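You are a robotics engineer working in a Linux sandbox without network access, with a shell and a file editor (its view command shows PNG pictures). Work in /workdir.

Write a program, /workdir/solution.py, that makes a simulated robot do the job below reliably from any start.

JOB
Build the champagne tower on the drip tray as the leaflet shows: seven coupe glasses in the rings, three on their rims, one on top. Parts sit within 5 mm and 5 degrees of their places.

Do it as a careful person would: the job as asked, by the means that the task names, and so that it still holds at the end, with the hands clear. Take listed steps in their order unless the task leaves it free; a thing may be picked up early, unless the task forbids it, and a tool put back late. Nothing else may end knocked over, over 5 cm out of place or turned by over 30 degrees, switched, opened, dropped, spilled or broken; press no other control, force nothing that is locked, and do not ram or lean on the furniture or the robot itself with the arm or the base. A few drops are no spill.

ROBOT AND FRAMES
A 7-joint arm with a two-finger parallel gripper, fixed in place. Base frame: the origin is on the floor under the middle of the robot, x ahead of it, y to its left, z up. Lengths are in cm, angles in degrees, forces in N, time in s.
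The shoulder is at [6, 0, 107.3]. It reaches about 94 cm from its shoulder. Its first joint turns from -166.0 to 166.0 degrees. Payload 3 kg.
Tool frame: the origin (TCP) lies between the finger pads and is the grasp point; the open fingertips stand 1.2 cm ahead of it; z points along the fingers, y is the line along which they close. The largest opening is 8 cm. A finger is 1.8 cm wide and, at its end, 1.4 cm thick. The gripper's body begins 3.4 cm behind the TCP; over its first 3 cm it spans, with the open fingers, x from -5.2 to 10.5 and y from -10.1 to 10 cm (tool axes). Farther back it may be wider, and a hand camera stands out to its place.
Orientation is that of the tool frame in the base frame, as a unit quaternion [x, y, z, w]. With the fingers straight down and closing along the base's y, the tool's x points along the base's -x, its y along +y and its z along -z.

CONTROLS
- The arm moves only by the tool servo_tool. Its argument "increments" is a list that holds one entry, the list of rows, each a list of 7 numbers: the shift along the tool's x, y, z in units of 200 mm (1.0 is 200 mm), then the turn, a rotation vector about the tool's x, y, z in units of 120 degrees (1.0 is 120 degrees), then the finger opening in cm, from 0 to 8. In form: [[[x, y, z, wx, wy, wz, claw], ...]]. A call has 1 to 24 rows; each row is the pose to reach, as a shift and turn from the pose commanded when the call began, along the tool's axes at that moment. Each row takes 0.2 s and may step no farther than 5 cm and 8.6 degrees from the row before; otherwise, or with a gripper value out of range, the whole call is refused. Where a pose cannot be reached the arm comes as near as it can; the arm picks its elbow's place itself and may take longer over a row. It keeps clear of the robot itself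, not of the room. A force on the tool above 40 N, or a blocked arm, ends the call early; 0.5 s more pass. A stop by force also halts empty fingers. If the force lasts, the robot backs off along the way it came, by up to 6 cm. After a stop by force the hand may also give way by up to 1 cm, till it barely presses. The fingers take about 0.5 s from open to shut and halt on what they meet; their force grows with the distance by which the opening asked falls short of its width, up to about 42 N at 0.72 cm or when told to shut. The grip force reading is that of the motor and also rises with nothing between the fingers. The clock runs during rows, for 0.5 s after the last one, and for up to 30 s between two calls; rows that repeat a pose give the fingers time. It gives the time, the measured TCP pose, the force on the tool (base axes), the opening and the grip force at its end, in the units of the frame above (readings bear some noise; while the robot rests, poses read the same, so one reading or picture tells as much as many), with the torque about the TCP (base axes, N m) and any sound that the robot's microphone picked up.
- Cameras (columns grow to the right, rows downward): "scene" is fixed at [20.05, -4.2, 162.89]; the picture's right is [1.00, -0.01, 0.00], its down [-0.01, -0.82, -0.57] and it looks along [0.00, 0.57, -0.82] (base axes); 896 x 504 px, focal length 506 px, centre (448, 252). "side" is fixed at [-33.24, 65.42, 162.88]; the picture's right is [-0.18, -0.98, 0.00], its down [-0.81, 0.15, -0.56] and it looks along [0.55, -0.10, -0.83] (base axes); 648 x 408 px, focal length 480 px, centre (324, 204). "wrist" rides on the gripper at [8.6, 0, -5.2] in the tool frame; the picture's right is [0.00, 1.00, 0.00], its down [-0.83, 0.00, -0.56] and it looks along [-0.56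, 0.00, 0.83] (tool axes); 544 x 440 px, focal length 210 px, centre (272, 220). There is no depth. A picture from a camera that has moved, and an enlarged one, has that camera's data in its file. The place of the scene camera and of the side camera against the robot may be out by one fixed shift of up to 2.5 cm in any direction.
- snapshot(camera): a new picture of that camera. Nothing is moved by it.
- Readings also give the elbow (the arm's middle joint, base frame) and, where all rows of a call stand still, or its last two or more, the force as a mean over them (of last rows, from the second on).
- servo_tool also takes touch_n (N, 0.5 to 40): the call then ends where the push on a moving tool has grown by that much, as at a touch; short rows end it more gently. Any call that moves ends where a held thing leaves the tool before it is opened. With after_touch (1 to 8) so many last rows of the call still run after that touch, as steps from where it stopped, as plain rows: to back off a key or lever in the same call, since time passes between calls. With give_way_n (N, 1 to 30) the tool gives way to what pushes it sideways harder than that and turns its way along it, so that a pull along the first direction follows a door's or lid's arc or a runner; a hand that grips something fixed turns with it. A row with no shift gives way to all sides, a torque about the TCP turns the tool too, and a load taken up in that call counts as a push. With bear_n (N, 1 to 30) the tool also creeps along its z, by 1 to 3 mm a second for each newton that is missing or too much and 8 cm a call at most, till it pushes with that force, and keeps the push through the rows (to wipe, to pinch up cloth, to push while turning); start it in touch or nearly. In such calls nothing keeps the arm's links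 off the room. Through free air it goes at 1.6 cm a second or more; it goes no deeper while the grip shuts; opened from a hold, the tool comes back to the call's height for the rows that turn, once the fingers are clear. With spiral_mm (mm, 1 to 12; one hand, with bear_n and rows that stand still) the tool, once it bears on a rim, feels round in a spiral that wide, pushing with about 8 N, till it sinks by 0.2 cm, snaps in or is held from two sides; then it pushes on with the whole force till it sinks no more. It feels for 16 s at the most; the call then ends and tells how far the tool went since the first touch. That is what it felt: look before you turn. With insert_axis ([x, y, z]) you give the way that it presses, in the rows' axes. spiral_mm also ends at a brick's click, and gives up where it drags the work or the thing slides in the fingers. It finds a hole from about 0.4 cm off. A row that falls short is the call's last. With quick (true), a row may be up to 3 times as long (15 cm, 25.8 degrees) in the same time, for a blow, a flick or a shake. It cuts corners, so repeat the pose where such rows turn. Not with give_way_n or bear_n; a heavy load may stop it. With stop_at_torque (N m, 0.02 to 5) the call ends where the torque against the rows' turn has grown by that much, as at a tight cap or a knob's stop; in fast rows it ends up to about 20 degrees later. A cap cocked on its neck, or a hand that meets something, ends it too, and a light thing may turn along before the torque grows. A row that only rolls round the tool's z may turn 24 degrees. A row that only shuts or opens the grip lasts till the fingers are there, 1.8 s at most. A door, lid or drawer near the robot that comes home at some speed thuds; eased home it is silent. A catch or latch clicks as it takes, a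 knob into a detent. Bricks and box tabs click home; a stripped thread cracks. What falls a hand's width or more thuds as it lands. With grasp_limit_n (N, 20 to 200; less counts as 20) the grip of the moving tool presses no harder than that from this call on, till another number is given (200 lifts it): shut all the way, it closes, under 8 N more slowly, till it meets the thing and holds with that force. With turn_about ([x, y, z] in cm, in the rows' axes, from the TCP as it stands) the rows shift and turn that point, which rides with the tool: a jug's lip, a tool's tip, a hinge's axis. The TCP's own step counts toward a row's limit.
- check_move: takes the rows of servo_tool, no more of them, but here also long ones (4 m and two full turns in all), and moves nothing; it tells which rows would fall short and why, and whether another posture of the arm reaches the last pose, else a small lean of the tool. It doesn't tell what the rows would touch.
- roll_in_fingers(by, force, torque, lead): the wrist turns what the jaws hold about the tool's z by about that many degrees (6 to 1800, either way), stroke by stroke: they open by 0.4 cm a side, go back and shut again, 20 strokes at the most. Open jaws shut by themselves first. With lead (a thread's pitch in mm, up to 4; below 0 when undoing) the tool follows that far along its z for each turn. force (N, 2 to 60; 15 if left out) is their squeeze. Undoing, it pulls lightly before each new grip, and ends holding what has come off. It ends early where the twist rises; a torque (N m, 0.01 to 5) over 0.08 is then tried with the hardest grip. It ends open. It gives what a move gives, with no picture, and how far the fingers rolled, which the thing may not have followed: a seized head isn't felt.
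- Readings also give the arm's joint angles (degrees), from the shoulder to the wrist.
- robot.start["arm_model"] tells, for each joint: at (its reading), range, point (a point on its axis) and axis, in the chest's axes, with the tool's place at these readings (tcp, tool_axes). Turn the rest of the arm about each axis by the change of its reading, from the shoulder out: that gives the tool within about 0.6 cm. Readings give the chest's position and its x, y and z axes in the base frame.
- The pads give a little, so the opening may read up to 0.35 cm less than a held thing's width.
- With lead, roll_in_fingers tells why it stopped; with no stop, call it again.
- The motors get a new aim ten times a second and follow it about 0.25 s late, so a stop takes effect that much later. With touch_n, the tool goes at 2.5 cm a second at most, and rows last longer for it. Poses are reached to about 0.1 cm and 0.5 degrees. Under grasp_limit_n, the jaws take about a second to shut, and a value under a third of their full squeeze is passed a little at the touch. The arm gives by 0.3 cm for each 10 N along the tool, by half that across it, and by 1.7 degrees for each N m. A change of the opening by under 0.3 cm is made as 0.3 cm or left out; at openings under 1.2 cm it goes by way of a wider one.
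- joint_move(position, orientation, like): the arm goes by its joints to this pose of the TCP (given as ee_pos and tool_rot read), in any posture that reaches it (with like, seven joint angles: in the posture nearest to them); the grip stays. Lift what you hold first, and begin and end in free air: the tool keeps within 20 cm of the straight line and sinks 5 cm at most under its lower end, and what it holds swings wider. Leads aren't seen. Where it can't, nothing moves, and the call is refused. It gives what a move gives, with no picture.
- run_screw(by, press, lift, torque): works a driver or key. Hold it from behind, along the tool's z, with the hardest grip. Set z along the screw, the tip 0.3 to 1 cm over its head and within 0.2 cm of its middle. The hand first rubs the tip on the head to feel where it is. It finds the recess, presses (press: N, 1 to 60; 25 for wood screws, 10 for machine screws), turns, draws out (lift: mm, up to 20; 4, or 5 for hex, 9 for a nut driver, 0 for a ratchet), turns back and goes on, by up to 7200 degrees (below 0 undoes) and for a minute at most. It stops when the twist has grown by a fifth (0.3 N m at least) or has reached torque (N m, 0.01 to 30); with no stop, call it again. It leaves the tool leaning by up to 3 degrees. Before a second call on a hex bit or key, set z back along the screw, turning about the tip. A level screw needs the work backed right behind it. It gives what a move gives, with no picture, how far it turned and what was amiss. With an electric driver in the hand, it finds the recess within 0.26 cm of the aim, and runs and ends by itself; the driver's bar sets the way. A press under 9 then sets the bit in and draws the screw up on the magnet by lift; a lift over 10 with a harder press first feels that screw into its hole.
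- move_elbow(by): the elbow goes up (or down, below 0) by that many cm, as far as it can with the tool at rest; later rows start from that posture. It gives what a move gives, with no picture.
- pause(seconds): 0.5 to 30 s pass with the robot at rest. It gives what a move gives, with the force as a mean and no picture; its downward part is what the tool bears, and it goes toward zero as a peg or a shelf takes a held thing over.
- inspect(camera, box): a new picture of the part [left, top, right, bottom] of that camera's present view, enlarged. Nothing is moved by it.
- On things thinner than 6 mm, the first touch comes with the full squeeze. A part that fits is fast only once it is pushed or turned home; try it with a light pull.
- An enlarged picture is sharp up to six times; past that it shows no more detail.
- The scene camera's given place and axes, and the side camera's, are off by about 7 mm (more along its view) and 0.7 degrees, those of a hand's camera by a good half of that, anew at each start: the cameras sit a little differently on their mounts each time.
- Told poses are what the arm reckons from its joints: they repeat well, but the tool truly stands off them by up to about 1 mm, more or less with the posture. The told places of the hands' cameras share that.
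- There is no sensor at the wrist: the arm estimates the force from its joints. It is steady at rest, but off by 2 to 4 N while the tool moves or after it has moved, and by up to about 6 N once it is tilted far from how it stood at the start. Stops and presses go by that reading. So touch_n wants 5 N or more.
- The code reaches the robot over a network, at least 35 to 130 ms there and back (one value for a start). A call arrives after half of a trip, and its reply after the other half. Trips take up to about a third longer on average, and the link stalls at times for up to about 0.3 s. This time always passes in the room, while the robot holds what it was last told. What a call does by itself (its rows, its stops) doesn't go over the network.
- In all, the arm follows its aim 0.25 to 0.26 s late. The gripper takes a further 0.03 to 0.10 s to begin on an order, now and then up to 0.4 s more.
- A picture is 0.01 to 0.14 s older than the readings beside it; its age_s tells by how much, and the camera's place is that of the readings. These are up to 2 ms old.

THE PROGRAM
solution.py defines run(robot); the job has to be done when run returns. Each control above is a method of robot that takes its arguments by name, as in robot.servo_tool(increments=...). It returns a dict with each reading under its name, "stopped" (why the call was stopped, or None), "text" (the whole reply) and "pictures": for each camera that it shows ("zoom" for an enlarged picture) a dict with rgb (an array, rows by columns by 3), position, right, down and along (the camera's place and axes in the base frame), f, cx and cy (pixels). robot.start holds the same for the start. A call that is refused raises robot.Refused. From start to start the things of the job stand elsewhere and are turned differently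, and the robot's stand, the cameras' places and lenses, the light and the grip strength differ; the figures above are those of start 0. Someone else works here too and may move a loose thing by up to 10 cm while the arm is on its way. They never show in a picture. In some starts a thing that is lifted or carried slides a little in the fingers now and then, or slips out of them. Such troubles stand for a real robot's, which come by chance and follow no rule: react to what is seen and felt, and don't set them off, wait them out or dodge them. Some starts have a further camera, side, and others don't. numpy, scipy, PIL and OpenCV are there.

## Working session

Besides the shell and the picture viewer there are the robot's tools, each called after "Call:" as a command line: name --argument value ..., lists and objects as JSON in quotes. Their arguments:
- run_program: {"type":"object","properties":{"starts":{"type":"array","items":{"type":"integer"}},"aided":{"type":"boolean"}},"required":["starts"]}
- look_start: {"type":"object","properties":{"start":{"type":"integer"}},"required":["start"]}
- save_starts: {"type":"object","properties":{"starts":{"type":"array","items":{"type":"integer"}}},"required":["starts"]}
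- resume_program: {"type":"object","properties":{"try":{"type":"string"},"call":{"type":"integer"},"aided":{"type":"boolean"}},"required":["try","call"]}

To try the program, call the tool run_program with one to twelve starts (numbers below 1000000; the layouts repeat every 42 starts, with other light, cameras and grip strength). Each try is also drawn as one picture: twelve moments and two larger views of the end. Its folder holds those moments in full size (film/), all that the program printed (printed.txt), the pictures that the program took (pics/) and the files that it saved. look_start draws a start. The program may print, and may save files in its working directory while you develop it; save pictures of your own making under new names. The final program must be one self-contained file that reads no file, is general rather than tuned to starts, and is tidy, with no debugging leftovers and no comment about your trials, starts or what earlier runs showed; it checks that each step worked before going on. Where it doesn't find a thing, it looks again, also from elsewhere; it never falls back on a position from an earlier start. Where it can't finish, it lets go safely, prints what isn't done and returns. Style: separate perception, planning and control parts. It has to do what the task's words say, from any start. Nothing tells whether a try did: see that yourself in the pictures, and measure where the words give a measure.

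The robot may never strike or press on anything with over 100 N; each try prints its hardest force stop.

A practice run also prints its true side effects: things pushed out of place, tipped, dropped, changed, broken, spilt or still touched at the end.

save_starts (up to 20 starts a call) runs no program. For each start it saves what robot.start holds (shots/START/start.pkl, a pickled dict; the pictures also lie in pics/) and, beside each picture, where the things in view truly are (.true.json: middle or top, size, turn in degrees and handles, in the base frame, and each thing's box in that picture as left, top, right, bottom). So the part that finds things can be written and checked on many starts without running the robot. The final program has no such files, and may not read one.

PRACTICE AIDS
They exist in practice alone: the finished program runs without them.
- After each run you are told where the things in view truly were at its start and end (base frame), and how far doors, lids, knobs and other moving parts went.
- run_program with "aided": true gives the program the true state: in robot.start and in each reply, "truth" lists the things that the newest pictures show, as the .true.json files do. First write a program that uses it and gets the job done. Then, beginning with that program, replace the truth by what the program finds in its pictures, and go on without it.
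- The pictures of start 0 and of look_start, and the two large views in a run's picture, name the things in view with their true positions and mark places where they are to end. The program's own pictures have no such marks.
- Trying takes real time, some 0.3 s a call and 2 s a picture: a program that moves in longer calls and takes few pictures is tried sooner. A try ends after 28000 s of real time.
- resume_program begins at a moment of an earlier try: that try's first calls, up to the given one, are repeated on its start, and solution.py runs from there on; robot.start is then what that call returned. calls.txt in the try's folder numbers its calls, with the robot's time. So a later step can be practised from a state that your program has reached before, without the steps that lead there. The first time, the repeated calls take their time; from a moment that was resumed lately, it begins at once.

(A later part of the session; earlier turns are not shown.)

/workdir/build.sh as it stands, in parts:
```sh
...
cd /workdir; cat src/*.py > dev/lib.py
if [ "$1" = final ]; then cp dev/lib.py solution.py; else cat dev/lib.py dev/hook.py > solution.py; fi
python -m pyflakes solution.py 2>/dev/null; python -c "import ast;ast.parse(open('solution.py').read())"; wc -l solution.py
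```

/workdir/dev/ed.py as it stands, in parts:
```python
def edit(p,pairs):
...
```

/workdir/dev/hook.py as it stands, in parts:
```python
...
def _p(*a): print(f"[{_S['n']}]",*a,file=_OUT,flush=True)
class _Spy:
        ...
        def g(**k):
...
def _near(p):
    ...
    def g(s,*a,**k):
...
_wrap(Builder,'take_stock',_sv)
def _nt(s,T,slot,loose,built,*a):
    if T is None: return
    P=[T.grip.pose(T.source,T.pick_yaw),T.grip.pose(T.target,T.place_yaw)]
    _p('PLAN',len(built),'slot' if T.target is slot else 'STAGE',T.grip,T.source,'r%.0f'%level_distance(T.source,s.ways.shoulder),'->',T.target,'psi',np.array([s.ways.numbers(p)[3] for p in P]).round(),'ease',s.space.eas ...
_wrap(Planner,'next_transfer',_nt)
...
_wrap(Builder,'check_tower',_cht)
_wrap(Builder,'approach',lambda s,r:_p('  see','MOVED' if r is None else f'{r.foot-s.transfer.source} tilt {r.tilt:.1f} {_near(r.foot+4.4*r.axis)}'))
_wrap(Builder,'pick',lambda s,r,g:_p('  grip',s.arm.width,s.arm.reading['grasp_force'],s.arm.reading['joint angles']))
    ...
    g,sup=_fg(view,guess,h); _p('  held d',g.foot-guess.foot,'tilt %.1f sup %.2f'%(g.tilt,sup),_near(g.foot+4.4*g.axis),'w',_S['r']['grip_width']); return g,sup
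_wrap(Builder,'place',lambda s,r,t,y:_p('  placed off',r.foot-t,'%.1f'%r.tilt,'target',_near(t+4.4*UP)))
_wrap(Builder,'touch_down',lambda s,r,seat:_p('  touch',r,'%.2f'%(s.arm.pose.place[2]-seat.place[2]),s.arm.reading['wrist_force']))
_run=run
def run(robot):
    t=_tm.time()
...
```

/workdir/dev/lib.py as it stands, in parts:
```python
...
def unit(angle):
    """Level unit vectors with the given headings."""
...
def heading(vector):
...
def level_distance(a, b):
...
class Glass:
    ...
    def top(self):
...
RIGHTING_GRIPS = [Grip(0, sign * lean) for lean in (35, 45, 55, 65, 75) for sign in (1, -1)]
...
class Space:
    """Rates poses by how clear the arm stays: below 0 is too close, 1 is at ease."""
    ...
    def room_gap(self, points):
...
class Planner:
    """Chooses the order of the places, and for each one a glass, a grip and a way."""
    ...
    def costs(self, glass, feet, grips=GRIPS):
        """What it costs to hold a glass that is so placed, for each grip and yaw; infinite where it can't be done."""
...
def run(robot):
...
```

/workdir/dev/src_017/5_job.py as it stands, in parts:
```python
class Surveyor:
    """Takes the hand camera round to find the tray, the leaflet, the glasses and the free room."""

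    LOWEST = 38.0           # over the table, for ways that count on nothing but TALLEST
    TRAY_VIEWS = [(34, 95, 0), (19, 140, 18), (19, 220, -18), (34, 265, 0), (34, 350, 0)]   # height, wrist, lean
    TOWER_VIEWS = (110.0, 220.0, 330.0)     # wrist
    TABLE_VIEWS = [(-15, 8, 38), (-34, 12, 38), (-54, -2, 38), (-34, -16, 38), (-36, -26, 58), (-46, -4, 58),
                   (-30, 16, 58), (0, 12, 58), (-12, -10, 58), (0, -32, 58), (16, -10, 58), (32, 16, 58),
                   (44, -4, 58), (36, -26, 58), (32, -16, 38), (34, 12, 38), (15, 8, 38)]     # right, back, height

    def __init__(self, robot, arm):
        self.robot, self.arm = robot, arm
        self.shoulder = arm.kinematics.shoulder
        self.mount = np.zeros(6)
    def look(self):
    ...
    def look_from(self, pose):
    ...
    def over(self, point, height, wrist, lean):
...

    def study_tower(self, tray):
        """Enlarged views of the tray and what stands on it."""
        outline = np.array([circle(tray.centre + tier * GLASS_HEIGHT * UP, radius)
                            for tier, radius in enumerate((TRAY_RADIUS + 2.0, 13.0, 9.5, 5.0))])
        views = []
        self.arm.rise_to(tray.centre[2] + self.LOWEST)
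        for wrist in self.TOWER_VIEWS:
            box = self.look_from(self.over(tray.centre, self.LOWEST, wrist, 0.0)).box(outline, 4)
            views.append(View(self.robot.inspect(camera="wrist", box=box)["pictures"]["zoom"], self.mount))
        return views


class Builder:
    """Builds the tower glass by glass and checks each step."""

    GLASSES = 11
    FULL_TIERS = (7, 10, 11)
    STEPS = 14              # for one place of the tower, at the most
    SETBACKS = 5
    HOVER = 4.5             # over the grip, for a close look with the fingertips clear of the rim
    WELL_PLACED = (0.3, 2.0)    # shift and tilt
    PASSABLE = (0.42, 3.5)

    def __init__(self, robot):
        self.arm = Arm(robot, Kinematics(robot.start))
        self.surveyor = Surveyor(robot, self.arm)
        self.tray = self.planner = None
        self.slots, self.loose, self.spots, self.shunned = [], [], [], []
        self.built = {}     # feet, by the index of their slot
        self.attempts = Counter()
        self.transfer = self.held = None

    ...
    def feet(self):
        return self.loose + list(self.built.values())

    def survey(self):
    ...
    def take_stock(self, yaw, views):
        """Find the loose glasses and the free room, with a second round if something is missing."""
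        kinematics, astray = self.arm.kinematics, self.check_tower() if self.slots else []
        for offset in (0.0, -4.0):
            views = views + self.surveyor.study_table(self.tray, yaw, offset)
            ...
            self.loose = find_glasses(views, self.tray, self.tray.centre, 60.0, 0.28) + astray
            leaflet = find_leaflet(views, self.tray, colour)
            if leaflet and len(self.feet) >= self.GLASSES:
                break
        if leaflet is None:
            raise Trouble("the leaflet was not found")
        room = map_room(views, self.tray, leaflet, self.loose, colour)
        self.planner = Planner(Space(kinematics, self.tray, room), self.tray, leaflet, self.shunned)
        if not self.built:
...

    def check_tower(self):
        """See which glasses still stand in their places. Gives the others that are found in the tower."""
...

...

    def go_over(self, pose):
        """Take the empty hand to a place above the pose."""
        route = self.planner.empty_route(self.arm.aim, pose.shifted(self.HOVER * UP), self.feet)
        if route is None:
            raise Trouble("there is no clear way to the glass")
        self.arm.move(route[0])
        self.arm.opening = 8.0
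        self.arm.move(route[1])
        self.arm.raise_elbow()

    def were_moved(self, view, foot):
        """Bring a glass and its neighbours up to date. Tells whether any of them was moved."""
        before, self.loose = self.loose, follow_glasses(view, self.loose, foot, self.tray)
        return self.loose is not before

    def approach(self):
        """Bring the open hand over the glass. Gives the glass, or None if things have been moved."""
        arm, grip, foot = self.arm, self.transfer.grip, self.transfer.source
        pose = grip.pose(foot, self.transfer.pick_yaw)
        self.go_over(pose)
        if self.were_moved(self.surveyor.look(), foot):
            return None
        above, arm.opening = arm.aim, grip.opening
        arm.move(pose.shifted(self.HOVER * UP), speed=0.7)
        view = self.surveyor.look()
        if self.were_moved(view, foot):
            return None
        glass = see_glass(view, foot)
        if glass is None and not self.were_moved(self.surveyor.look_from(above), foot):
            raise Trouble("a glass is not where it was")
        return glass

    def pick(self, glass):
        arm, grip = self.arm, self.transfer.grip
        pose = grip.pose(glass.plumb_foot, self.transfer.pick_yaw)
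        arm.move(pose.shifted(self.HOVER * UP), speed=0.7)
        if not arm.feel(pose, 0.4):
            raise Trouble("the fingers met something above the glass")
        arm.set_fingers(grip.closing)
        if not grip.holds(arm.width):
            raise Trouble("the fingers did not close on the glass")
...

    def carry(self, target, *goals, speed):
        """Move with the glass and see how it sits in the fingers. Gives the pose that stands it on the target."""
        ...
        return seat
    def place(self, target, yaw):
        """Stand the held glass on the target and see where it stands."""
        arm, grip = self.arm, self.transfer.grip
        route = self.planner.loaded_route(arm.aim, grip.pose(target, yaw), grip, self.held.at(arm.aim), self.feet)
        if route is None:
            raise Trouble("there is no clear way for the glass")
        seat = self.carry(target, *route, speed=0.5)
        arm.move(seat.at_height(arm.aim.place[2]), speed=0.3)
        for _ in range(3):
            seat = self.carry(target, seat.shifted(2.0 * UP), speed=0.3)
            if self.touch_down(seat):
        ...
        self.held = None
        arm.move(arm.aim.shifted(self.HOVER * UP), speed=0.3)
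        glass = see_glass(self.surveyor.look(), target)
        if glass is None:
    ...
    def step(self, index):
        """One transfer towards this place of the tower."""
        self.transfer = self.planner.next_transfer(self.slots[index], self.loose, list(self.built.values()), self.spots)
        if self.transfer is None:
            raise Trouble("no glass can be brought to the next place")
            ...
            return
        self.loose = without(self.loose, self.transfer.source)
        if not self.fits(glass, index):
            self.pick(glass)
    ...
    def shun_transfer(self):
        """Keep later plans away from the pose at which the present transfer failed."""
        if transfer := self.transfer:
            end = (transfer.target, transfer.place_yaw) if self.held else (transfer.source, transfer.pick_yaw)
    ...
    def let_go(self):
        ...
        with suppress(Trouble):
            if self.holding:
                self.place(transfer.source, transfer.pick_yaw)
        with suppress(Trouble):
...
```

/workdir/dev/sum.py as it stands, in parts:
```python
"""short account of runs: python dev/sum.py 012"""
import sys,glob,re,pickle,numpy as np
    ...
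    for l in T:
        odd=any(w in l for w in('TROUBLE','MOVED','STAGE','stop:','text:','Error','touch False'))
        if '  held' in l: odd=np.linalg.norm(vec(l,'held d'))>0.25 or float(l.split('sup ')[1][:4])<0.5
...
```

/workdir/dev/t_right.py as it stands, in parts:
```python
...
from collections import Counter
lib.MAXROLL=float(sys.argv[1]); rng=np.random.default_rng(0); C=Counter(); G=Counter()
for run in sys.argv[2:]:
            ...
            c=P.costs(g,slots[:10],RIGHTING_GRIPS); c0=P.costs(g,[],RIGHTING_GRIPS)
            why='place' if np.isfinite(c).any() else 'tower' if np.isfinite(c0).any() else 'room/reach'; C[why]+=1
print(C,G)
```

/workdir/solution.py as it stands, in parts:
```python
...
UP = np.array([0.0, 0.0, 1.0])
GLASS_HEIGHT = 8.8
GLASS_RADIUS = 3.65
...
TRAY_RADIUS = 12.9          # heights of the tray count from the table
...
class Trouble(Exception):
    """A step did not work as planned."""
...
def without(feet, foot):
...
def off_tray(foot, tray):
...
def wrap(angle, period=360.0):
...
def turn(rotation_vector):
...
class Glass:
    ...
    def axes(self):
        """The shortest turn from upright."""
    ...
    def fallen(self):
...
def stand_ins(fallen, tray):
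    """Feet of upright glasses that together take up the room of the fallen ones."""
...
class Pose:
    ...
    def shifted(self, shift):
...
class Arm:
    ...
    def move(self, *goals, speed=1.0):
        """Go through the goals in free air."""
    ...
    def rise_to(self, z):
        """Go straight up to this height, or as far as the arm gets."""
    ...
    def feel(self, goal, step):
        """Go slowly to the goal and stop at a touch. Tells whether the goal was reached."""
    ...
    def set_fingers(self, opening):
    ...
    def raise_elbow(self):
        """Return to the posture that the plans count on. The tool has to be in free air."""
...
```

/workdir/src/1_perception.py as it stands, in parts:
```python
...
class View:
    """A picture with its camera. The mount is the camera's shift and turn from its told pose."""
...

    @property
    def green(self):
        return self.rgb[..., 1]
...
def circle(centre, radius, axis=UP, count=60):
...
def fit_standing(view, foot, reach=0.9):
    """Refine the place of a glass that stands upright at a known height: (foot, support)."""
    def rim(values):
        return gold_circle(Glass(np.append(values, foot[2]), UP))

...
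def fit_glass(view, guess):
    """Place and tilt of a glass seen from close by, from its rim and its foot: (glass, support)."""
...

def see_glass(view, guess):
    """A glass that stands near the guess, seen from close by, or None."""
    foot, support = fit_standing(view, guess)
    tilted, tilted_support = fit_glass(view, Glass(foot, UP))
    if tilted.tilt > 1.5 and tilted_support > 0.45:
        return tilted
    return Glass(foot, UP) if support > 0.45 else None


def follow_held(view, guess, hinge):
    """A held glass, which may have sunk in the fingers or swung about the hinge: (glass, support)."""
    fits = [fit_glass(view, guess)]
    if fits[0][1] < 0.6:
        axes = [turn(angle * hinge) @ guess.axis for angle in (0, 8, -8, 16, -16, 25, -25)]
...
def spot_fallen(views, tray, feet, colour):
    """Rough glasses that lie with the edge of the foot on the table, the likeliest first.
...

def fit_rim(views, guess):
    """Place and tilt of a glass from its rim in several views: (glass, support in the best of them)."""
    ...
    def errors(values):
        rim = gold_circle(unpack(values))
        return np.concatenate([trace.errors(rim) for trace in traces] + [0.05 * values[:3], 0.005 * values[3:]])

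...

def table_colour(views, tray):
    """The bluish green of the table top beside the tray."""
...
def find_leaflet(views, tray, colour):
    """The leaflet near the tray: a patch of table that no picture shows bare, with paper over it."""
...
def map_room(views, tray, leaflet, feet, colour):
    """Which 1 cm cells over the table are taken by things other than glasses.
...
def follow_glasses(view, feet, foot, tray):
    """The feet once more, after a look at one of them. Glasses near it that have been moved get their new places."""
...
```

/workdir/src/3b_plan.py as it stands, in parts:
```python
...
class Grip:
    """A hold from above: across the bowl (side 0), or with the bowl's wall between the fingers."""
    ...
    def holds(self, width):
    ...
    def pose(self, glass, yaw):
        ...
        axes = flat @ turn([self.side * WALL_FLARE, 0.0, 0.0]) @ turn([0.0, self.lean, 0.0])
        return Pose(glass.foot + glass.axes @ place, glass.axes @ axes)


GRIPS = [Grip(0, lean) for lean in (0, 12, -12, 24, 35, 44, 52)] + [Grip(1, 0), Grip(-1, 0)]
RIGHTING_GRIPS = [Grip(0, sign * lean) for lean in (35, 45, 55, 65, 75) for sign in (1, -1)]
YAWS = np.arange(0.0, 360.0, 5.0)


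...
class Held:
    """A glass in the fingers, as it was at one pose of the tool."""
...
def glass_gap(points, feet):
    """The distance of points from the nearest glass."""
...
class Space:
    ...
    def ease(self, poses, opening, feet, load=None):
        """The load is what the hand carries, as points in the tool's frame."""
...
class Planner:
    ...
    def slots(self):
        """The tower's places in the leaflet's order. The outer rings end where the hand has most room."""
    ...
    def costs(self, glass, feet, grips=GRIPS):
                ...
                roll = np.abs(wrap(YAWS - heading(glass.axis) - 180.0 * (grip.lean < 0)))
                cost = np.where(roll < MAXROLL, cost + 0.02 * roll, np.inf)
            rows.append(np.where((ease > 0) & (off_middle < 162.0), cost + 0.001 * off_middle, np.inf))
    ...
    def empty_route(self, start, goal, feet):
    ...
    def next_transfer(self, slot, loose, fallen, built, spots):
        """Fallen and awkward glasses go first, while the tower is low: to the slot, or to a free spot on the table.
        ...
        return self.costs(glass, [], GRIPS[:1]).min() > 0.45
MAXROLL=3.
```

```bash
cd /workdir && python - <<'E'
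s=open('dev/t_right.py').read()
s=s.replace("C[why]+=1\n","""C[why]+=1
            d=g.top-P.leaflet.edge; y=P.leaflet.yaw
            Q=Planner(Space(kin,tray,room&(np.arange(70)<1)),tray,P.leaflet,[]); c1=Q.costs(g,[],RIGHTING_GRIPS)
            print(why,run[4:],'r %.0f'%level_distance(g.top,kin.shoulder),'rel %.0f'%((ph-heading(g.top-kin.shoulder))%360),'along %.0f back %.0f'%(d@unit(y-90),d@unit(y)),'tray %.0f'%level_distance(g.top,tray.centre),'gap %.0f'%P.space.room_gap(np.array([[*g.top[:2],90.]]))[0],'leans',[G_.lean for G_,x in zip(RIGHTING_GRIPS,c) if np.isfinite(x).any()],'empty room',[G_.lean for G_,x in zip(RIGHTING_GRIPS,c1) if np.isfinite(x).any()] if why!='place' else '')
""")
open('dev/t_right.py','w').write(s)
E
R="017_start43 017_start44 017_start47 017_start49 017_start50 017_start52 017_start53 017_start56 017_start58 014_start27"
python dev/t_right.py 21 $R
```

```text
room/reach start44 r 59 rel 1 along -32 back -29 tray 40 gap 7 leans [] empty room [-35, -45, 55, -55, 65, -65, 75, -75]
room/reach start44 r 46 rel 302 along 43 back -27 tray 39 gap 6 leans [] empty room [-35, -45, 55, -55, 65, -65, 75, -75]
room/reach start44 r 76 rel 300 along 46 back 5 tray 46 gap 6 leans [] empty room [55, -55, 65, -65, 75, -75]
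room/reach start47 r 89 rel 23 along 26 back 20 tray 40 gap 2 leans [] empty room []
place start47 r 46 rel 280 along -3 back -30 tray 19 gap 15 leans [-65, -75] empty room 
place start47 r 77 rel 44 along -21 back -5 tray 34 gap 11 leans [-65, -75] empty room 
room/reach start49 r 78 rel 20 along 29 back 1 tray 34 gap 9 leans [] empty room [75, -75]
room/reach start50 r 61 rel 13 along -40 back -19 tray 34 gap 9 leans [] empty room [-35, -45, 55, -55, 65, -65, 75, -75]
place start50 r 52 rel 304 along -21 back -26 tray 17 gap 15 leans [-75] empty room 
place start50 r 78 rel 265 along 23 back -15 tray 29 gap 8 leans [-75] empty room 
room/reach start50 r 74 rel 106 along -50 back -8 tray 44 gap 5 leans [] empty room [-35, -45, 55, -55, 65, -65, 75, -75]
place start50 r 50 rel 72 along -44 back -31 tray 40 gap 8 leans [-75] empty room 
tower start50 r 77 rel 53 along 13 back -10 tray 20 gap 15 leans [] empty room [-65, -75]
place start50 r 60 rel 72 along -37 back -19 tray 31 gap 11 leans [-65, -75] empty room 
place start52 r 54 rel 246 along 31 back -14 tray 28 gap 8 leans [-75] empty room 
room/reach start52 r 52 rel 331 along 33 back -17 tray 30 gap 4 leans [] empty room [-35, -45, 55, -55, 65, -65, 75, -75]
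room/reach start56 r 81 rel 269 along -26 back 3 tray 32 gap 6 leans [] empty room [-45, 55, -55, 65, -65, 75, -75]
room/reach start56 r 66 rel 276 along 38 back -19 tray 40 gap 4 leans [] empty room [-35, -45, 55, -55, 65, -65, 75, -75]
room/reach start58 r 20 rel 158 along 9 back -41 tray 27 gap 11 leans [] empty room []
tower start58 r 42 rel 18 along 12 back -20 tray 17 gap 15 leans [] empty room [-35, -45, 55, -55, 65, -65, 75, -75]
room/reach start58 r 20 rel 173 along 10 back -41 tray 27 gap 11 leans [] empty room []
room/reach start58 r 52 rel 331 along 28 back -14 tray 33 gap 7 leans [] empty room [-35, -45, 55, -55, 65, -65, 75, -75]
place start58 r 30 rel 159 along 13 back -32 tray 23 gap 15 leans [-35, -45, -55, -65, 75, -75] empty room 
Counter({'ok': 49, 'room/reach': 13, 'place': 8, 'tower': 2}) Counter({-35: 19, -55: 9, 75: 7, -45: 6, 55: 6, 65: 2})
```

```bash
cd /workdir && python - <<'E'
import sys,re; sys.path.insert(0,'dev')
from ed import edit
def cut(a,b): 
    i=s.index(a); j=s.index(b,i) if b else len(s); return s[i:j]
edit('src/3b_plan.py',[('MAXROLL=3.\n',''),('roll < MAXROLL','roll < 21.0'),
('''        return Pose(glass.foot + glass.axes @ place, glass.axes @ axes)
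''','''        return Pose(glass.foot + glass.axes @ place, glass.axes @ axes)

    def hover(self, pose):
        """The pose from which the fingers slide down into this one. Their tips are clear of the rim there."""
        closing = pose.axes[:, 1] * (self.side == 0)
        return pose.shifted(4.5 * (UP - closing[2] * closing))
'''),
("RIGHTING_GRIPS = [Grip(0, sign * lean) for lean in (35, 45, 55, 65, 75) for sign in (1, -1)]","RIGHTING_GRIPS = [Grip(0, lean) for lean in (-35, -45, -52, -58, 50, 57, 65, 75)]"),
])
s=open('src/1_perception.py').read()
edit('src/1_perception.py',[
(cut('def see_glass(','def follow_held('),'''def see_glass(view, guess):
    """A glass that is about as guessed, seen from close by, or None."""
    if guess.fallen:
        glass, support = fit_rim([view], guess, 0.5)
        return glass if support > 0.35 else None
    foot, support = fit_standing(view, guess.foot)
    tilted, tilted_support = fit_glass(view, Glass(foot))
    if tilted.tilt > 1.5 and tilted_support > 0.45:
        return tilted
    return Glass(foot) if support > 0.45 else None


'''),
('Glass(np.append(values, foot[2]), UP)','Glass(np.append(values, foot[2]))'),
('def fit_rim(views, guess):','def fit_rim(views, guess, trust=0.05):'),
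('[0.05 * values[:3], 0.005 * values[3:]]','[trust * values[:3], 0.1 * trust * values[3:]]'),
('''def table_colour(''','''def see_fallen(views, rough):
    """A fallen glass near a rough one, from enlarged views, or None."""
    glass, support = max((fit_rim(views, Glass(rough.foot + shift * rough.axis, turn(swing * UP) @ rough.axis))
                          for shift in (0.0, -0.6, -1.2, 0.6) for swing in (0.0, -8.0, 8.0)), key=lambda fit: fit[1])
    return glass if support > 0.4 and glass.fallen else None


def table_colour('''),
])
s=open('src/5_job.py').read()
edit('src/5_job.py',[
(cut('    def study_tower(','class Builder'),'''    def study(self, point, outline):
        """Enlarged views of the outline, with the hand over this point of the table or as near to it as it gets."""
        swing, distance = heading(point - self.shoulder), np.clip(level_distance(point, self.shoulder), 28.0, 68.0)
        point, views = np.array([*(self.shoulder + distance * unit(swing))[:2], point[2]]), []
        self.arm.rise_to(point[2] + self.LOWEST)
        for wrist in self.CLOSE_VIEWS:
            box = self.look_from(self.over(point, self.LOWEST, wrist, 0.0)).box(outline, 4)
            views.append(View(self.robot.inspect(camera="wrist", box=box)["pictures"]["zoom"], self.mount))
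        return views

    def study_tower(self, tray):
        return self.study(tray.centre, np.array([circle(tray.centre + tier * GLASS_HEIGHT * UP, radius)
                                                 for tier, radius in enumerate((TRAY_RADIUS + 2.0, 13.0, 9.5, 5.0))]))

    def study_fallen(self, tray, rough):
        return self.study(np.array([*rough.top[:2], tray.centre[2]]), circle(rough.top, 2.5 * GLASS_RADIUS))


'''),
('    TOWER_VIEWS = (110.0','    CLOSE_VIEWS = (110.0'),
('''    HOVER = 4.5             # over the grip, for a close look with the fingertips clear of the rim
''',''),
('self.slots, self.loose, self.spots, self.shunned = [], [], [], []','self.slots, self.loose, self.fallen, self.spots, self.shunned = [], [], [], [], []'),
('''        return self.loose + list(self.built.values())
''','''        return self.loose + list(self.built.values()) + stand_ins(self.fallen, self.tray)

    @property
    def missing(self):
        return self.GLASSES - len(self.built) - len(self.loose) - len(self.fallen)
'''),
('''            leaflet = find_leaflet(views, self.tray, colour)
            if leaflet and len(self.feet) >= self.GLASSES:
''','''            self.find_fallen(views, colour)
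            leaflet = find_leaflet(views, self.tray, colour)
            if leaflet and self.missing <= 0:
'''),
('map_room(views, self.tray, leaflet, self.loose, colour)','map_room(views, self.tray, leaflet, self.feet, colour)'),
('''    def check_tower(self):''','''    def find_fallen(self, views, colour):
        """Seek the glasses that are missing among the things that lie on the table."""
        self.fallen = []
        for rough in spot_fallen(views, self.tray, self.loose, colour)[:3] if self.missing > 0 else []:
            with suppress(Trouble):
                if self.missing > 0 and (glass := see_fallen(self.surveyor.study_fallen(self.tray, rough), rough)):
                    self.fallen.append(glass)

    def check_tower(self):'''),
(cut('    def go_over(','    def carry('),'''    def go_over(self, pose):
        """Take the empty hand to a place high above the pose."""
        route = self.planner.empty_route(self.arm.aim, pose, self.feet)
        if route is None:
            raise Trouble("there is no clear way to the glass")
        self.arm.move(route[0])
        self.arm.opening = 8.0
        self.arm.move(route[1])
        self.arm.raise_elbow()

    def were_moved(self, view, foot):
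        """Bring a glass and its neighbours up to date. Tells whether any of them was moved."""
        before, self.loose = self.loose, follow_glasses(view, self.loose, foot, self.tray)
        return self.loose is not before

    def approach(self):
        """Bring the open hand over the glass. Gives the glass, or None if things have been moved."""
        arm, grip, source = self.arm, self.transfer.grip, self.transfer.source
        hover = grip.hover(self.transfer.pick_pose)
        self.go_over(hover)
        if self.were_moved(self.surveyor.look(), source.foot):
            return None
        above, arm.opening = arm.aim, grip.opening
        arm.move(hover, speed=0.7)
        view = self.surveyor.look()
        if self.were_moved(view, source.foot):
            return None
        glass = see_glass(view, source)
        if glass is None and not self.were_moved(self.surveyor.look_from(above), source.foot):
            raise Trouble("a glass is not where it was")
        return glass

    def pick(self, glass):
        arm, grip = self.arm, self.transfer.grip
        pose = grip.pose(glass if glass.fallen else Glass(glass.plumb_foot), self.transfer.pick_yaw)
        arm.move(grip.hover(pose), speed=0.7)
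        if not arm.feel(pose, 0.4):
            raise Trouble("the fingers met something above the glass")
        arm.set_fingers(grip.closing)
        if not grip.holds(arm.width):
            raise Trouble("the fingers did not close on the glass")
        self.held = Held(glass, arm.pose)
        if off_tray(glass.foot, self.tray) and not glass.fallen:
            self.spots = without(self.spots, glass.foot) + [glass.foot]

'''),
('grip.pose(target, yaw), grip,','grip.pose(target, yaw), grip,'),
('seat = self.carry(target, *route, speed=0.5)','seat = self.carry(target.foot, *route, speed=0.5)'),
('seat = self.carry(target, seat.shifted','seat = self.carry(target.foot, seat.shifted'),
('''        arm.move(arm.aim.shifted(self.HOVER * UP), speed=0.3)
        glass = see_glass''','''        arm.move(grip.hover(arm.aim), speed=0.3)
        glass = see_glass'''),
('''        self.transfer = self.planner.next_transfer(self.slots[index], self.loose, list(self.built.values()), self.spots)
''','''        self.transfer = self.planner.next_transfer(self.slots[index], self.loose, self.fallen,
                                                   list(self.built.values()), self.spots)
'''),
('''        self.loose = without(self.loose, self.transfer.source)
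''','''        self.loose = without(self.loose, self.transfer.source.foot)
        self.fallen = [other for other in self.fallen if other is not self.transfer.source]
'''),
(cut('        if transfer := self.transfer:','    @property\n    def holding'),'''        if self.transfer:
            self.shunned.append(self.transfer.place_pose if self.held else self.transfer.pick_pose)

'''),
('''            if self.holding:
                self.place(transfer.source''','''            if self.holding and not transfer.source.fallen:
                self.place(transfer.source'''),
('arm.move(arm.aim.shifted(self.HOVER * UP), speed=0.3)\n            arm.opening','arm.move(transfer.grip.hover(arm.aim), speed=0.3)\n            arm.opening'),
])
edit('dev/hook.py',[
("P=[T.grip.pose(T.source,T.pick_yaw),T.grip.pose(T.target,T.place_yaw)]","P=[T.pick_pose,T.place_pose]"),
("def _nt(s,T,slot,loose,built,*a):","def _nt(s,T,slot,loose,fallen,built,*a):"),
("'slot' if T.target is slot else 'STAGE',T.grip,T.source,'r%.0f'%level_distance(T.source,s.ways.shoulder),'->',T.target,","'slot' if T.target.foot is slot else 'RIGHT roll %.0f'%wrap(T.pick_yaw-heading(T.source.axis),180) if T.source.fallen else 'STAGE',T.grip,T.source.foot,'r%.0f'%level_distance(T.source.foot,s.ways.shoulder),'->',T.target.foot,"),
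("without(loose+built,T.source)))","without(loose+built,T.source.foot)))"),
("{r.foot-s.transfer.source}","{r.foot-s.transfer.source.foot}"),
("r.foot-t,'%.1f'%r.tilt,'target',_near(t+4.4*UP)","r.foot-t.foot,'%.1f'%r.tilt,'target',_near(t.foot+4.4*UP)"),
("_run=run\n","""_fr=fit_rim
def fit_rim(v,g,*a): r=_fr(v,g,*a); _S.setdefault('fr',[]).append(round(r[1],2)); return r
_sf=see_fallen
def see_fallen(v,rough):
    _S['fr']=[]; g=_sf(v,rough); _p('FALLEN rough',rough.foot+4.4*rough.axis,_near(rough.foot+4.4*rough.axis),'->',g and f'tilt {g.tilt:.1f} {_near(g.foot+4.4*g.axis)}','sup',np.array(_S['fr'])); return g
_run=run
"""),
])
edit('dev/sum.py',[("'STAGE',","'STAGE','RIGHT','FALLEN',")])
E
sed -i 's/^lib.MAXROLL=float(sys.argv\[1\]); //' dev/t_right.py
cat > dev/exp_tip.py <<'E'

# ======== experiment: lay glasses down on purpose, then let the program stand them up ========
def _tip(b,rng):
    P=b.planner; C=[]
    for f in b.loose:
        for yaw in np.arange(0,360,15.):
            d=-unit(yaw); land=f+8*d; others=without(b.feet,f); pivot=f+2.92*d
            room=min(P.space.room_gap(np.array([land+8*UP,land+4*d+8*UP])).min(), glass_gap(land+4*UP,others), glass_gap(land+3*d+4*UP,others), level_distance(land,b.tray.centre)-13)
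            if room<4 or (land+4*d-b.tray.centre)@unit(P.leaflet.yaw)<-17: continue
            p=Grip(0,-12).pose(Glass(f),yaw); poses=[]
            for a in (0,12,24,36,44):
                R=turn(a*np.cross(UP,d)); poses.append(Pose(pivot+0.1*UP*(a>0)+R@(p.place-pivot),R@p.axes))
            if P.space.ease(poses,8.,others).min()>0.15: C.append((room,f,yaw,poses))
    room,f,yaw,poses=C[rng.integers(len(C))]; _p('TIP',room,f,yaw)
    b.go_over(poses[0].shifted(4.5*UP)); b.arm.move(poses[0].shifted(4.5*UP),speed=0.7); b.arm.move(poses[0],speed=0.3)
    b.arm.set_fingers(6.); b.spots=without(b.spots,f)+[f]
    try: b.arm.move(*poses[1:],speed=0.4)
    except Trouble as e: _p(e)
    b.arm.set_fingers(8.)
    b.arm.move(b.arm.aim.shifted(8*UP),speed=0.3)
    b.arm.rise_to(f[2]+38)
    b.take_stock(P.leaflet.yaw,[])
_step=Builder.step; _rng=np.random.default_rng(SEED); _tipped=set()
def _st2(s,index):
    if index in TIPS and index not in _tipped and not s.fallen:
        _tipped.add(index); _tip(s,_rng)
    return _step(s,index)
Builder.step=_st2
E
./build.sh && (echo "SEED=1; TIPS=(3,5,7,9)"; cat dev/exp_tip.py) >> solution.py
```

```text
1555 solution.py
```

Call:
run_program --starts '[9,53]' --aided true

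```text
start 9: the program crashed; ended at 906 s after 638 calls; force stops 0; side effects: none; picture: runs/018_start9/film.png
truly, at the start (base frame, cm): drip tray middle [21.9, 52.3, 74.9], turned -45.0 degrees; coupe glass middle [10.4, 85.9, 78.4], turned -40.0 degrees; coupe glass middle [33.7, 30.5, 78.4], turned -37.0 degrees; coupe glass middle [-0.7, 57.9, 78.4], turned -139.0 degrees; coupe glass middle [28.9, 20.3, 78.4], turned -144.0 degrees; coupe glass middle [16.4, 71.4, 78.4], turned -45.0 degrees; coupe glass middle [41.9, 46.7, 78.4], turned -41.0 degrees; coupe glass middle [10.4, 36.4, 78.4], turned 123.0 degrees; coupe glass middle [56.5, 42.7, 78.4], turned -36.0 degrees; coupe glass middle [7.0, 66.7, 78.4], turned -135.0 degrees; coupe glass middle [46.3, 35.4, 78.4], turned -36.0 degrees; coupe glass middle [1.1, 46.3, 78.4], turned -48.0 degrees; round balloon middle [46.6, 24.1, 85.2], turned -43.0 degrees; star balloon middle [59.5, 28.4, 88.6], turned -50.0 degrees; heart balloon middle [46.9, 9.6, 84.5], turned -57.0 degrees; tower leaflet middle [43.6, 70.0, 87.3], turned -44.0 degrees
truly, at the end (base frame, cm): drip tray middle [21.9, 52.3, 74.9], turned -45.0 degrees; coupe glass middle [19.9, 44.9, 78.9], turned -55.0 degrees; coupe glass middle [33.7, 30.5, 78.4], turned -37.0 degrees; coupe glass middle [26.1, 51.2, 87.7], turned -105.0 degrees; coupe glass middle [21.9, 52.3, 78.9], turned -109.0 degrees; coupe glass middle [20.7, 56.5, 87.7], turned -44.0 degrees; coupe glass middle [41.9, 46.7, 78.4], turned -41.0 degrees; coupe glass middle [23.9, 59.7, 78.9], turned 113.0 degrees; coupe glass middle [29.4, 54.3, 78.9], turned -40.0 degrees; coupe glass middle [14.6, 50.4, 78.9], turned -144.0 degrees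; coupe glass middle [27.3, 46.9, 78.9], turned -6.0 degrees; coupe glass middle [16.5, 57.7, 78.9], turned -63.0 degrees; tower leaflet middle [43.6, 70.0, 87.3], turned -44.0 degrees; truffle pack middle [-7.1, 75.0, 74.9], turned 41.0 degrees; round balloon middle [46.6, 24.1, 85.2], turned -43.0 degrees
truly, parts that move: pink favor box inner wall turns from 90 (shut) to 0 (open) degrees: -0 at the start, -0 to -0 on the way, -0 at the end; pink favor box wall top turns from 90 (shut) to 0 (open) degrees: -0 at the start, -0 to -0 on the way, -0 at the end; pink favor box right front ear turns from 90 (shut) to 0 (open) degrees: -0 at the start, -0 to -0 on the way, -0 at the end; pink favor box front wall turns from 90 (shut) to 0 (open) degrees: -0 at the start, -0 to -0 on the way, -0 at the end; pink favor box left front ear turns from 90 (shut) to 0 (open) degrees: -0 at the start, -0 to -0 on the way, -0 at the end
Looking round again: the glass does not stand where it was put.
Traceback (most recent call last):
  File "solution.py", line 1552, in run
    try: _run(_Spy(robot))
         ~~~~^^^^^^^^^^^^^
  File "solution.py", line 1476, in run
    builder.build()
    ~~~~~~~~~~~~~^^
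  File "solution.py", line 1460, in build
    self.step(index)
    ~~~~~~~~~^^^^^^^
  File "solution.py", line 1582, in _st2
    _tipped.add(index); _tip(s,_rng)
                        ~~~~^^^^^^^^
  File "solution.py", line 1570, in _tip
    room,f,yaw,poses=C[rng.integers(len(C))]; _p('TIP',room,f,yaw)
                       ~~~~~~~~~~~~^^^^^^^^
  File "numpy/random/_generator.pyx", line 677, in numpy.random._generator.Generator.integers
  File "numpy/random/_bounded_integers.pyx", line 1334, in numpy.random._bounded_integers._rand_int64
ValueError: high <= 0

start 53: the program ran to its end; ended at 3435 s after 2603 calls; force stops 0; side effects: none; picture: runs/018_start53/film.png
truly, at the start (base frame, cm): drip tray middle [32.5, 41.7, 74.9], turned -45.0 degrees; coupe glass middle [10.1, 56.6, 78.4], turned 53.0 degrees; coupe glass middle [46.6, 27.0, 78.4], turned -45.0 degrees; coupe glass middle [12.7, 45.9, 78.4], turned -45.0 degrees; coupe glass middle [38.7, 22.3, 78.4], turned -134.0 degrees; coupe glass middle [22.0, 62.4, 78.4], turned -68.0 degrees; coupe glass middle [22.2, 24.5, 78.4], turned 124.0 degrees; coupe glass middle [-1.7, 53.1, 78.4], turned 25.0 degrees; coupe glass middle [44.8, 6.4, 78.4], turned -62.0 degrees; coupe glass middle [22.6, 78.1, 78.4], turned 8.0 degrees; coupe glass middle [53.3, 34.9, 78.4], turned 160.0 degrees; coupe glass middle [14.1, 35.4, 78.4], turned -49.0 degrees; truffle pack middle [3.5, 64.3, 74.9], turned 41.0 degrees; tower leaflet middle [52.7, 59.5, 87.3], turned -47.0 degrees; pink favor box inner wall middle [-2.7, 72.7, 74.1], turned to -0.0 degrees (shut 90.0, open 0.0); pink favor box wall top middle [-4.9, 74.9, 74.1], turned to -0.0 degrees (shut 90.0, open 0.0)
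truly, at the end (base frame, cm): drip tray middle [32.5, 41.7, 74.9], turned -45.0 degrees; coupe glass middle [34.5, 49.2, 78.9], turned 11.0 degrees; coupe glass middle [36.9, 40.5, 87.7], turned -28.0 degrees; coupe glass middle [27.1, 47.1, 78.9], turned -53.0 degrees; coupe glass middle [25.1, 39.6, 78.9], turned -103.0 degrees; coupe glass middle [37.9, 36.5, 78.9], turned -94.0 degrees; coupe glass middle [30.6, 34.4, 78.9], turned 124.0 degrees; coupe glass middle [31.3, 46.2, 94.3], turned 54.0 degrees; coupe glass middle [29.5, 38.7, 87.7], turned -7.0 degrees; coupe glass middle [32.6, 41.6, 78.9], turned -12.0 degrees; coupe glass middle [31.4, 46.4, 87.7], turned -176.0 degrees; coupe glass middle [39.9, 43.7, 78.9], turned -74.0 degrees; star balloon middle [70.2, 17.8, 88.6], turned -50.0 degrees; heart balloon middle [57.6, -1.0, 84.5], turned -57.0 degrees; round balloon middle [57.2, 13.5, 85.2], turned -43.0 degrees; stand foot middle [80.3, -6.7, 75.9], turned -45.0 degrees
truly, parts that move: pink favor box inner wall turns from 90 (shut) to 0 (open) degrees: -0 at the start, -0 to -0 on the way, -0 at the end; pink favor box wall top turns from 90 (shut) to 0 (open) degrees: -0 at the start, -0 to -0 on the way, -0 at the end; pink favor box right front ear turns from 90 (shut) to 0 (open) degrees: -0 at the start, -0 to -0 on the way, -0 at the end; pink favor box front wall turns from 90 (shut) to 0 (open) degrees: -0 at the start, -0 to -0 on the way, -0 at the end; pink favor box left front ear turns from 90 (shut) to 0 (open) degrees: -0 at the start, -0 to -0 on the way, -0 at the end
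Looking round again: the glass has slipped out of the fingers.
Looking round again: the glass has slipped out of the fingers.
Looking round again: the glass sits too crooked in the fingers.
Looking round again: the glass does not sit down in its place.
Looking round again: the tower is not as it was built.
Looking round again: the fingers met something above the glass.
Looking round again: the glass has slipped out of the fingers.
Looking round again: the fingers met something above the glass.
Looking round again: no glass can be brought to the next place.
Looking round again: no glass can be brought to the next place.
Looking round again: no glass can be brought to the next place.
Looking round again: no glass can be brought to the next place.
Looking round again: no glass can be brought to the next place.
Not done: no glass can be brought to the next place; 10 of 11 glasses stand in the tower.
```

```bash
cd /workdir && for r in 018_start9 018_start53; do echo == $r; grep -A9 "FALLEN\|TIP" runs/$r/dev.txt | grep -v "joint_move\|   sup\|   off\|TOWER\|^--\|move_elbow\|tray \[" | awk '/TIP/{p=1} /PLAN.*slot/{p=0} /FALLEN|RIGHT/{p=1} p' | cut -c1-210; done | head -70
```

```text
== 018_start9
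[130] TIP 7.5 [-0.72 57.9  74.01] 330.0
[215] FALLEN rough [-7.13 61.33 77.31] err [-0.63  0.43  0.01] tilt 85 -> tilt 85.2 err [-0.   -0.01 -0.08] tilt 85 sup [0.31 0.34 0.39 0.74 0.44 0.52 0.74 0.72 0.74 0.2  0.24 0.3 ]
[215] PLAN 3 RIGHT roll -1 Grip(side=0, lean=-35) [-2.68 58.74 76.86] r59 -> [-0.72 57.9  74.01] psi [226. 358.] ease [0.27 0.12]
[220]   see [-0.06  0.05 -0.36] tilt 82.9 err [-0.05  0.04 -0.26] tilt 85
[223]   grip 7.16 22.4 [109.7, 69.6, 6.5, 52.9, -33.1, 99.1, -28.9]
[227]   held d [-0.03  0.2  -0.07] tilt 1.5 sup 0.48 err [-0.05 -0.02  0.01] tilt 2 w 7.16
[230]   held d [0.   0.03 0.02] tilt 0.5 sup 0.53 err [-0.06 -0.04 -0.07] tilt 1 w 7.16
[233]   touch True -0.03 [0.6, 0.1, -0.1]
[236]   placed off [-0.02  0.18  0.  ] 0.0 target err [-0.02 -0.1   0.01] tilt 0
[275] TIP 7.5 [-0.74 58.08 74.01] 345.0
[360] FALLEN rough [-8.39 58.41 77.85] err [-0.79  0.01  0.55] tilt 85 -> tilt 85.2 err [ 0.05  0.   -0.18] tilt 85 sup [0.73 0.32 0.36 0.73 0.61 0.63 0.39 0.57 0.34 0.19 0.12 0.2 ]
[360] PLAN 5 RIGHT roll 2 Grip(side=0, lean=-35) [-3.26 57.48 76.76] r58 -> [10.35 36.43 74.01] psi [243. 217.] ease [0.22 1.  ]
[365]   see [-0.12 -0.03 -0.35] tilt 83.0 err [-0.05 -0.02 -0.35] tilt 85
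[368]   grip 7.19 21.9 [107.3, 56.9, 12.8, 78.2, -44.2, 86.6, -31.7]
[371]   held d [ 0.14 -0.23 -0.12] tilt 2.0 sup 0.55 err [-0.05  0.05 -0.03] tilt 2 w 7.19
[374]   held d [0.03 0.05 0.03] tilt 0.4 sup 0.63 err [-0.06  0.16  0.01] tilt 0 w 7.19
[377]   touch True -0.03 [1.0, -1.5, 1.4]
[380]   placed off [ 0.1  -0.28  0.  ] 0.0 target err [-0.05  0.23  0.01] tilt 0
[428] TIP 7.5 [16.35 71.37 74.01] 345.0
[513] FALLEN rough [11.12 75.84 77.31] err [0.12 0.04 0.01] tilt 85 -> tilt 84.9 err [ 0.03  0.02 -0.23] tilt 85 sup [0.68 0.57 0.59 0.31 0.27 0.43 0.15 0.22 0.17 0.68 0.42 0.39]
[513] PLAN 7 RIGHT roll -12 Grip(side=0, lean=-58) [15.06 74.1  76.68] r75 -> [-0.74 58.08 74.01] psi [244. 209.] ease [0.22 0.23]
[518]   see [ 0.05 -0.06  0.16] tilt 85.5 err [ 0.07 -0.03 -0.11] tilt 85
[521]   grip 7.19 22.3 [99.5, 70.4, -8.2, 50.7, -23.9, 66.0, -45.6]
[524]   held d [-0.15  0.17  0.  ] tilt 1.2 sup 0.47 err [-0.03  0.07  0.01] tilt 0 w 7.19
[527]   held d [ 0.11 -0.07 -0.03] tilt 0.6 sup 0.53 err [ 0.   -0.    0.01] tilt 0 w 7.19
[530]   touch True -0.01 [0.7, -3.1, 0.7]
[533] TROUBLE in place the glass does not stand where it was put
    room,f,yaw,poses=C[rng.integers(len(C))]; _p('TIP',room,f,yaw)
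                       ~~~~~~~~~~~~^^^^^^^^
  File "numpy/random/_generator.pyx", line 677, in numpy.random._generator.Generator.integers
  File "numpy/random/_bounded_integers.pyx", line 1334, in numpy.random._bounded_integers._rand_int64
ValueError: high <= 0

[638] real 819 s
== 018_start53
[126] TIP 7.5 [10.02 56.48 74.02] 240.0
[211] FALLEN rough [11.63 62.92 77.31] err [-0.07  0.22  0.01] tilt 85 -> tilt 83.6 err [-0.02  0.06 -0.15] tilt 85 sup [0.82 0.81 0.6  0.82 0.83 0.49 0.04 0.32 0.17 0.81 0.46 0.36]
[211] PLAN 3 RIGHT roll -1 Grip(side=0, lean=57) [ 9.9  58.77 76.65] r59 -> [21.94 62.38 74.02] psi [342. 339.] ease [0.49 1.  ]
[216]   see [-0.06 -0.05  0.32] tilt 85.7 err [-0.05  0.01  0.01] tilt 85
[219]   grip 7.22 17.6 [66.5, 66.2, 26.3, 59.1, -15.7, 86.3, -156.5]
[220] stop: stopped in row 15: the held thing left the tool; the commanded pose is now the measured one [16.49, 64.94, 85.71] [-1.2, 0.6, -0.9] 5.99
[220] TROUBLE in place the glass has slipped out of the fingers
[403] TIP 6.252249800393589 [12.83 46.02 74.02] 240.0
[487] FALLEN rough [17.1  51.57 77.86] err [0.6  0.37 0.56] tilt 85 -> tilt 83.9 err [-0.02 -0.   -0.1 ] tilt 85 sup [0.81 0.46 0.82 0.82 0.68 0.81 0.81 0.38 0.76 0.59 0.15 0.38]
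[487] PLAN 5 RIGHT roll 2 Grip(side=0, lean=-35) [14.16 47.49 76.74] r48 -> [15.95 65.27 74.02] psi [162. 164.] ease [0.3 1. ]
[494]   see [ 0.03  0.21 -0.58] tilt 80.2 err [ 0.01  0.16 -0.39] tilt 85
[497]   grip 7.07 17.8 [73.4, 53.2, -0.9, 81.6, 12.7, 89.0, 8.2]
[500]   held d [-0.4  -0.64 -0.11] tilt 5.3 sup 0.65 err [-0.01 -0.02 -0.01] tilt 5 w 7.07
[500] TROUBLE in place the glass sits too crooked in the fingers
[616] TIP 7.5 [-1.52 53.16 74.02] 210.0
[702] FALLEN rough [ 3.91 56.78 77.31] err [0.41 0.08 0.01] tilt 85 -> tilt 84.8 err [-0.01 -0.04 -0.04] tilt 85 sup [0.73 0.29 0.71 0.73 0.62 0.73 0.47 0.26 0.51 0.18 0.18 0.28]
[702] PLAN 7 RIGHT roll 1 Grip(side=0, lean=-35) [-0.15 54.22 76.86] r55 -> [10.02 56.48 74.02] psi [125. 194.] ease [0.29 1.  ]
[708]   see [ 0.21  0.1  -0.64] tilt 80.6 err [ 0.17  0.03 -0.35] tilt 85
[711]   grip 7.03 18.4 [63.0, 52.8, 20.5, 89.0, 16.4, 73.6, 36.5]
[714]   held d [-0.6   2.51  0.63] tilt 17.1 sup 0.72 err [-0.31  1.62  0.59] tilt 5 w 7.03
[717]   held d [-0.01  0.06 -0.01] tilt 0.7 sup 0.68 err [-0.36  1.73  0.09] tilt 22 w 7.03
[719]   touch False 0.84 [-0.9, 0.1, -2.3]
[721]   held d [-0.03  0.06 -0.01] tilt 1.0 sup 0.65 err [-0.34  1.78  0.05] tilt 22 w 7.03
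[723]   touch False 0.82 [-1.6, -0.1, -1.5]
[834] TIP 7.5 [10.82 52.8  74.02] 345.0
[920] FALLEN rough [ 4.34 54.23 77.31] err [0.04 0.23 0.01] tilt 85 -> tilt 85.3 err [ 0.01  0.06 -0.19] tilt 85 sup [0.66 0.63 0.66 0.67 0.67 0.66 0.24 0.11 0.21 0.66 0.27 0.47]
[920] PLAN 9 RIGHT roll -6 Grip(side=0, lean=-45) [ 8.57 53.01 76.75] r53 -> [15.5  64.57 74.02] psi [248. 244.] ease [0.26 0.7 ]
[925]   see [-0.   -0.06  0.06] tilt 85.6 err [ 0.02  0.04 -0.16] tilt 85
[928]   grip 7.03 17.6 [76.6, 44.8, 32.4, 107.9, -63.5, 73.6, -15.8]
[931]   held d [-0.16  0.1   0.04] tilt 1.2 sup 0.50 err [-0.15  0.09  0.03] tilt 0 w 7.03
[934]   held d [ 0.01 -0.05 -0.01] tilt 0.9 sup 0.48 err [-0.16  0.04  0.04] tilt 0 w 7.03
[937]   touch True 0.04 [0.5, 1.4, -1.4]
[940]   placed off [ 0.23 -0.1   0.  ] 0.0 target err [-0.1   0.07  0.02] tilt 0
[1047] FALLEN rough [ 63.45 -11.15  77.86] err [ 25.55 -47.65  -1.04] tilt 0 -> None sup [0. 0. 0. 0. 0. 0. 0. 0. 0. 0. 0. 0.]
```

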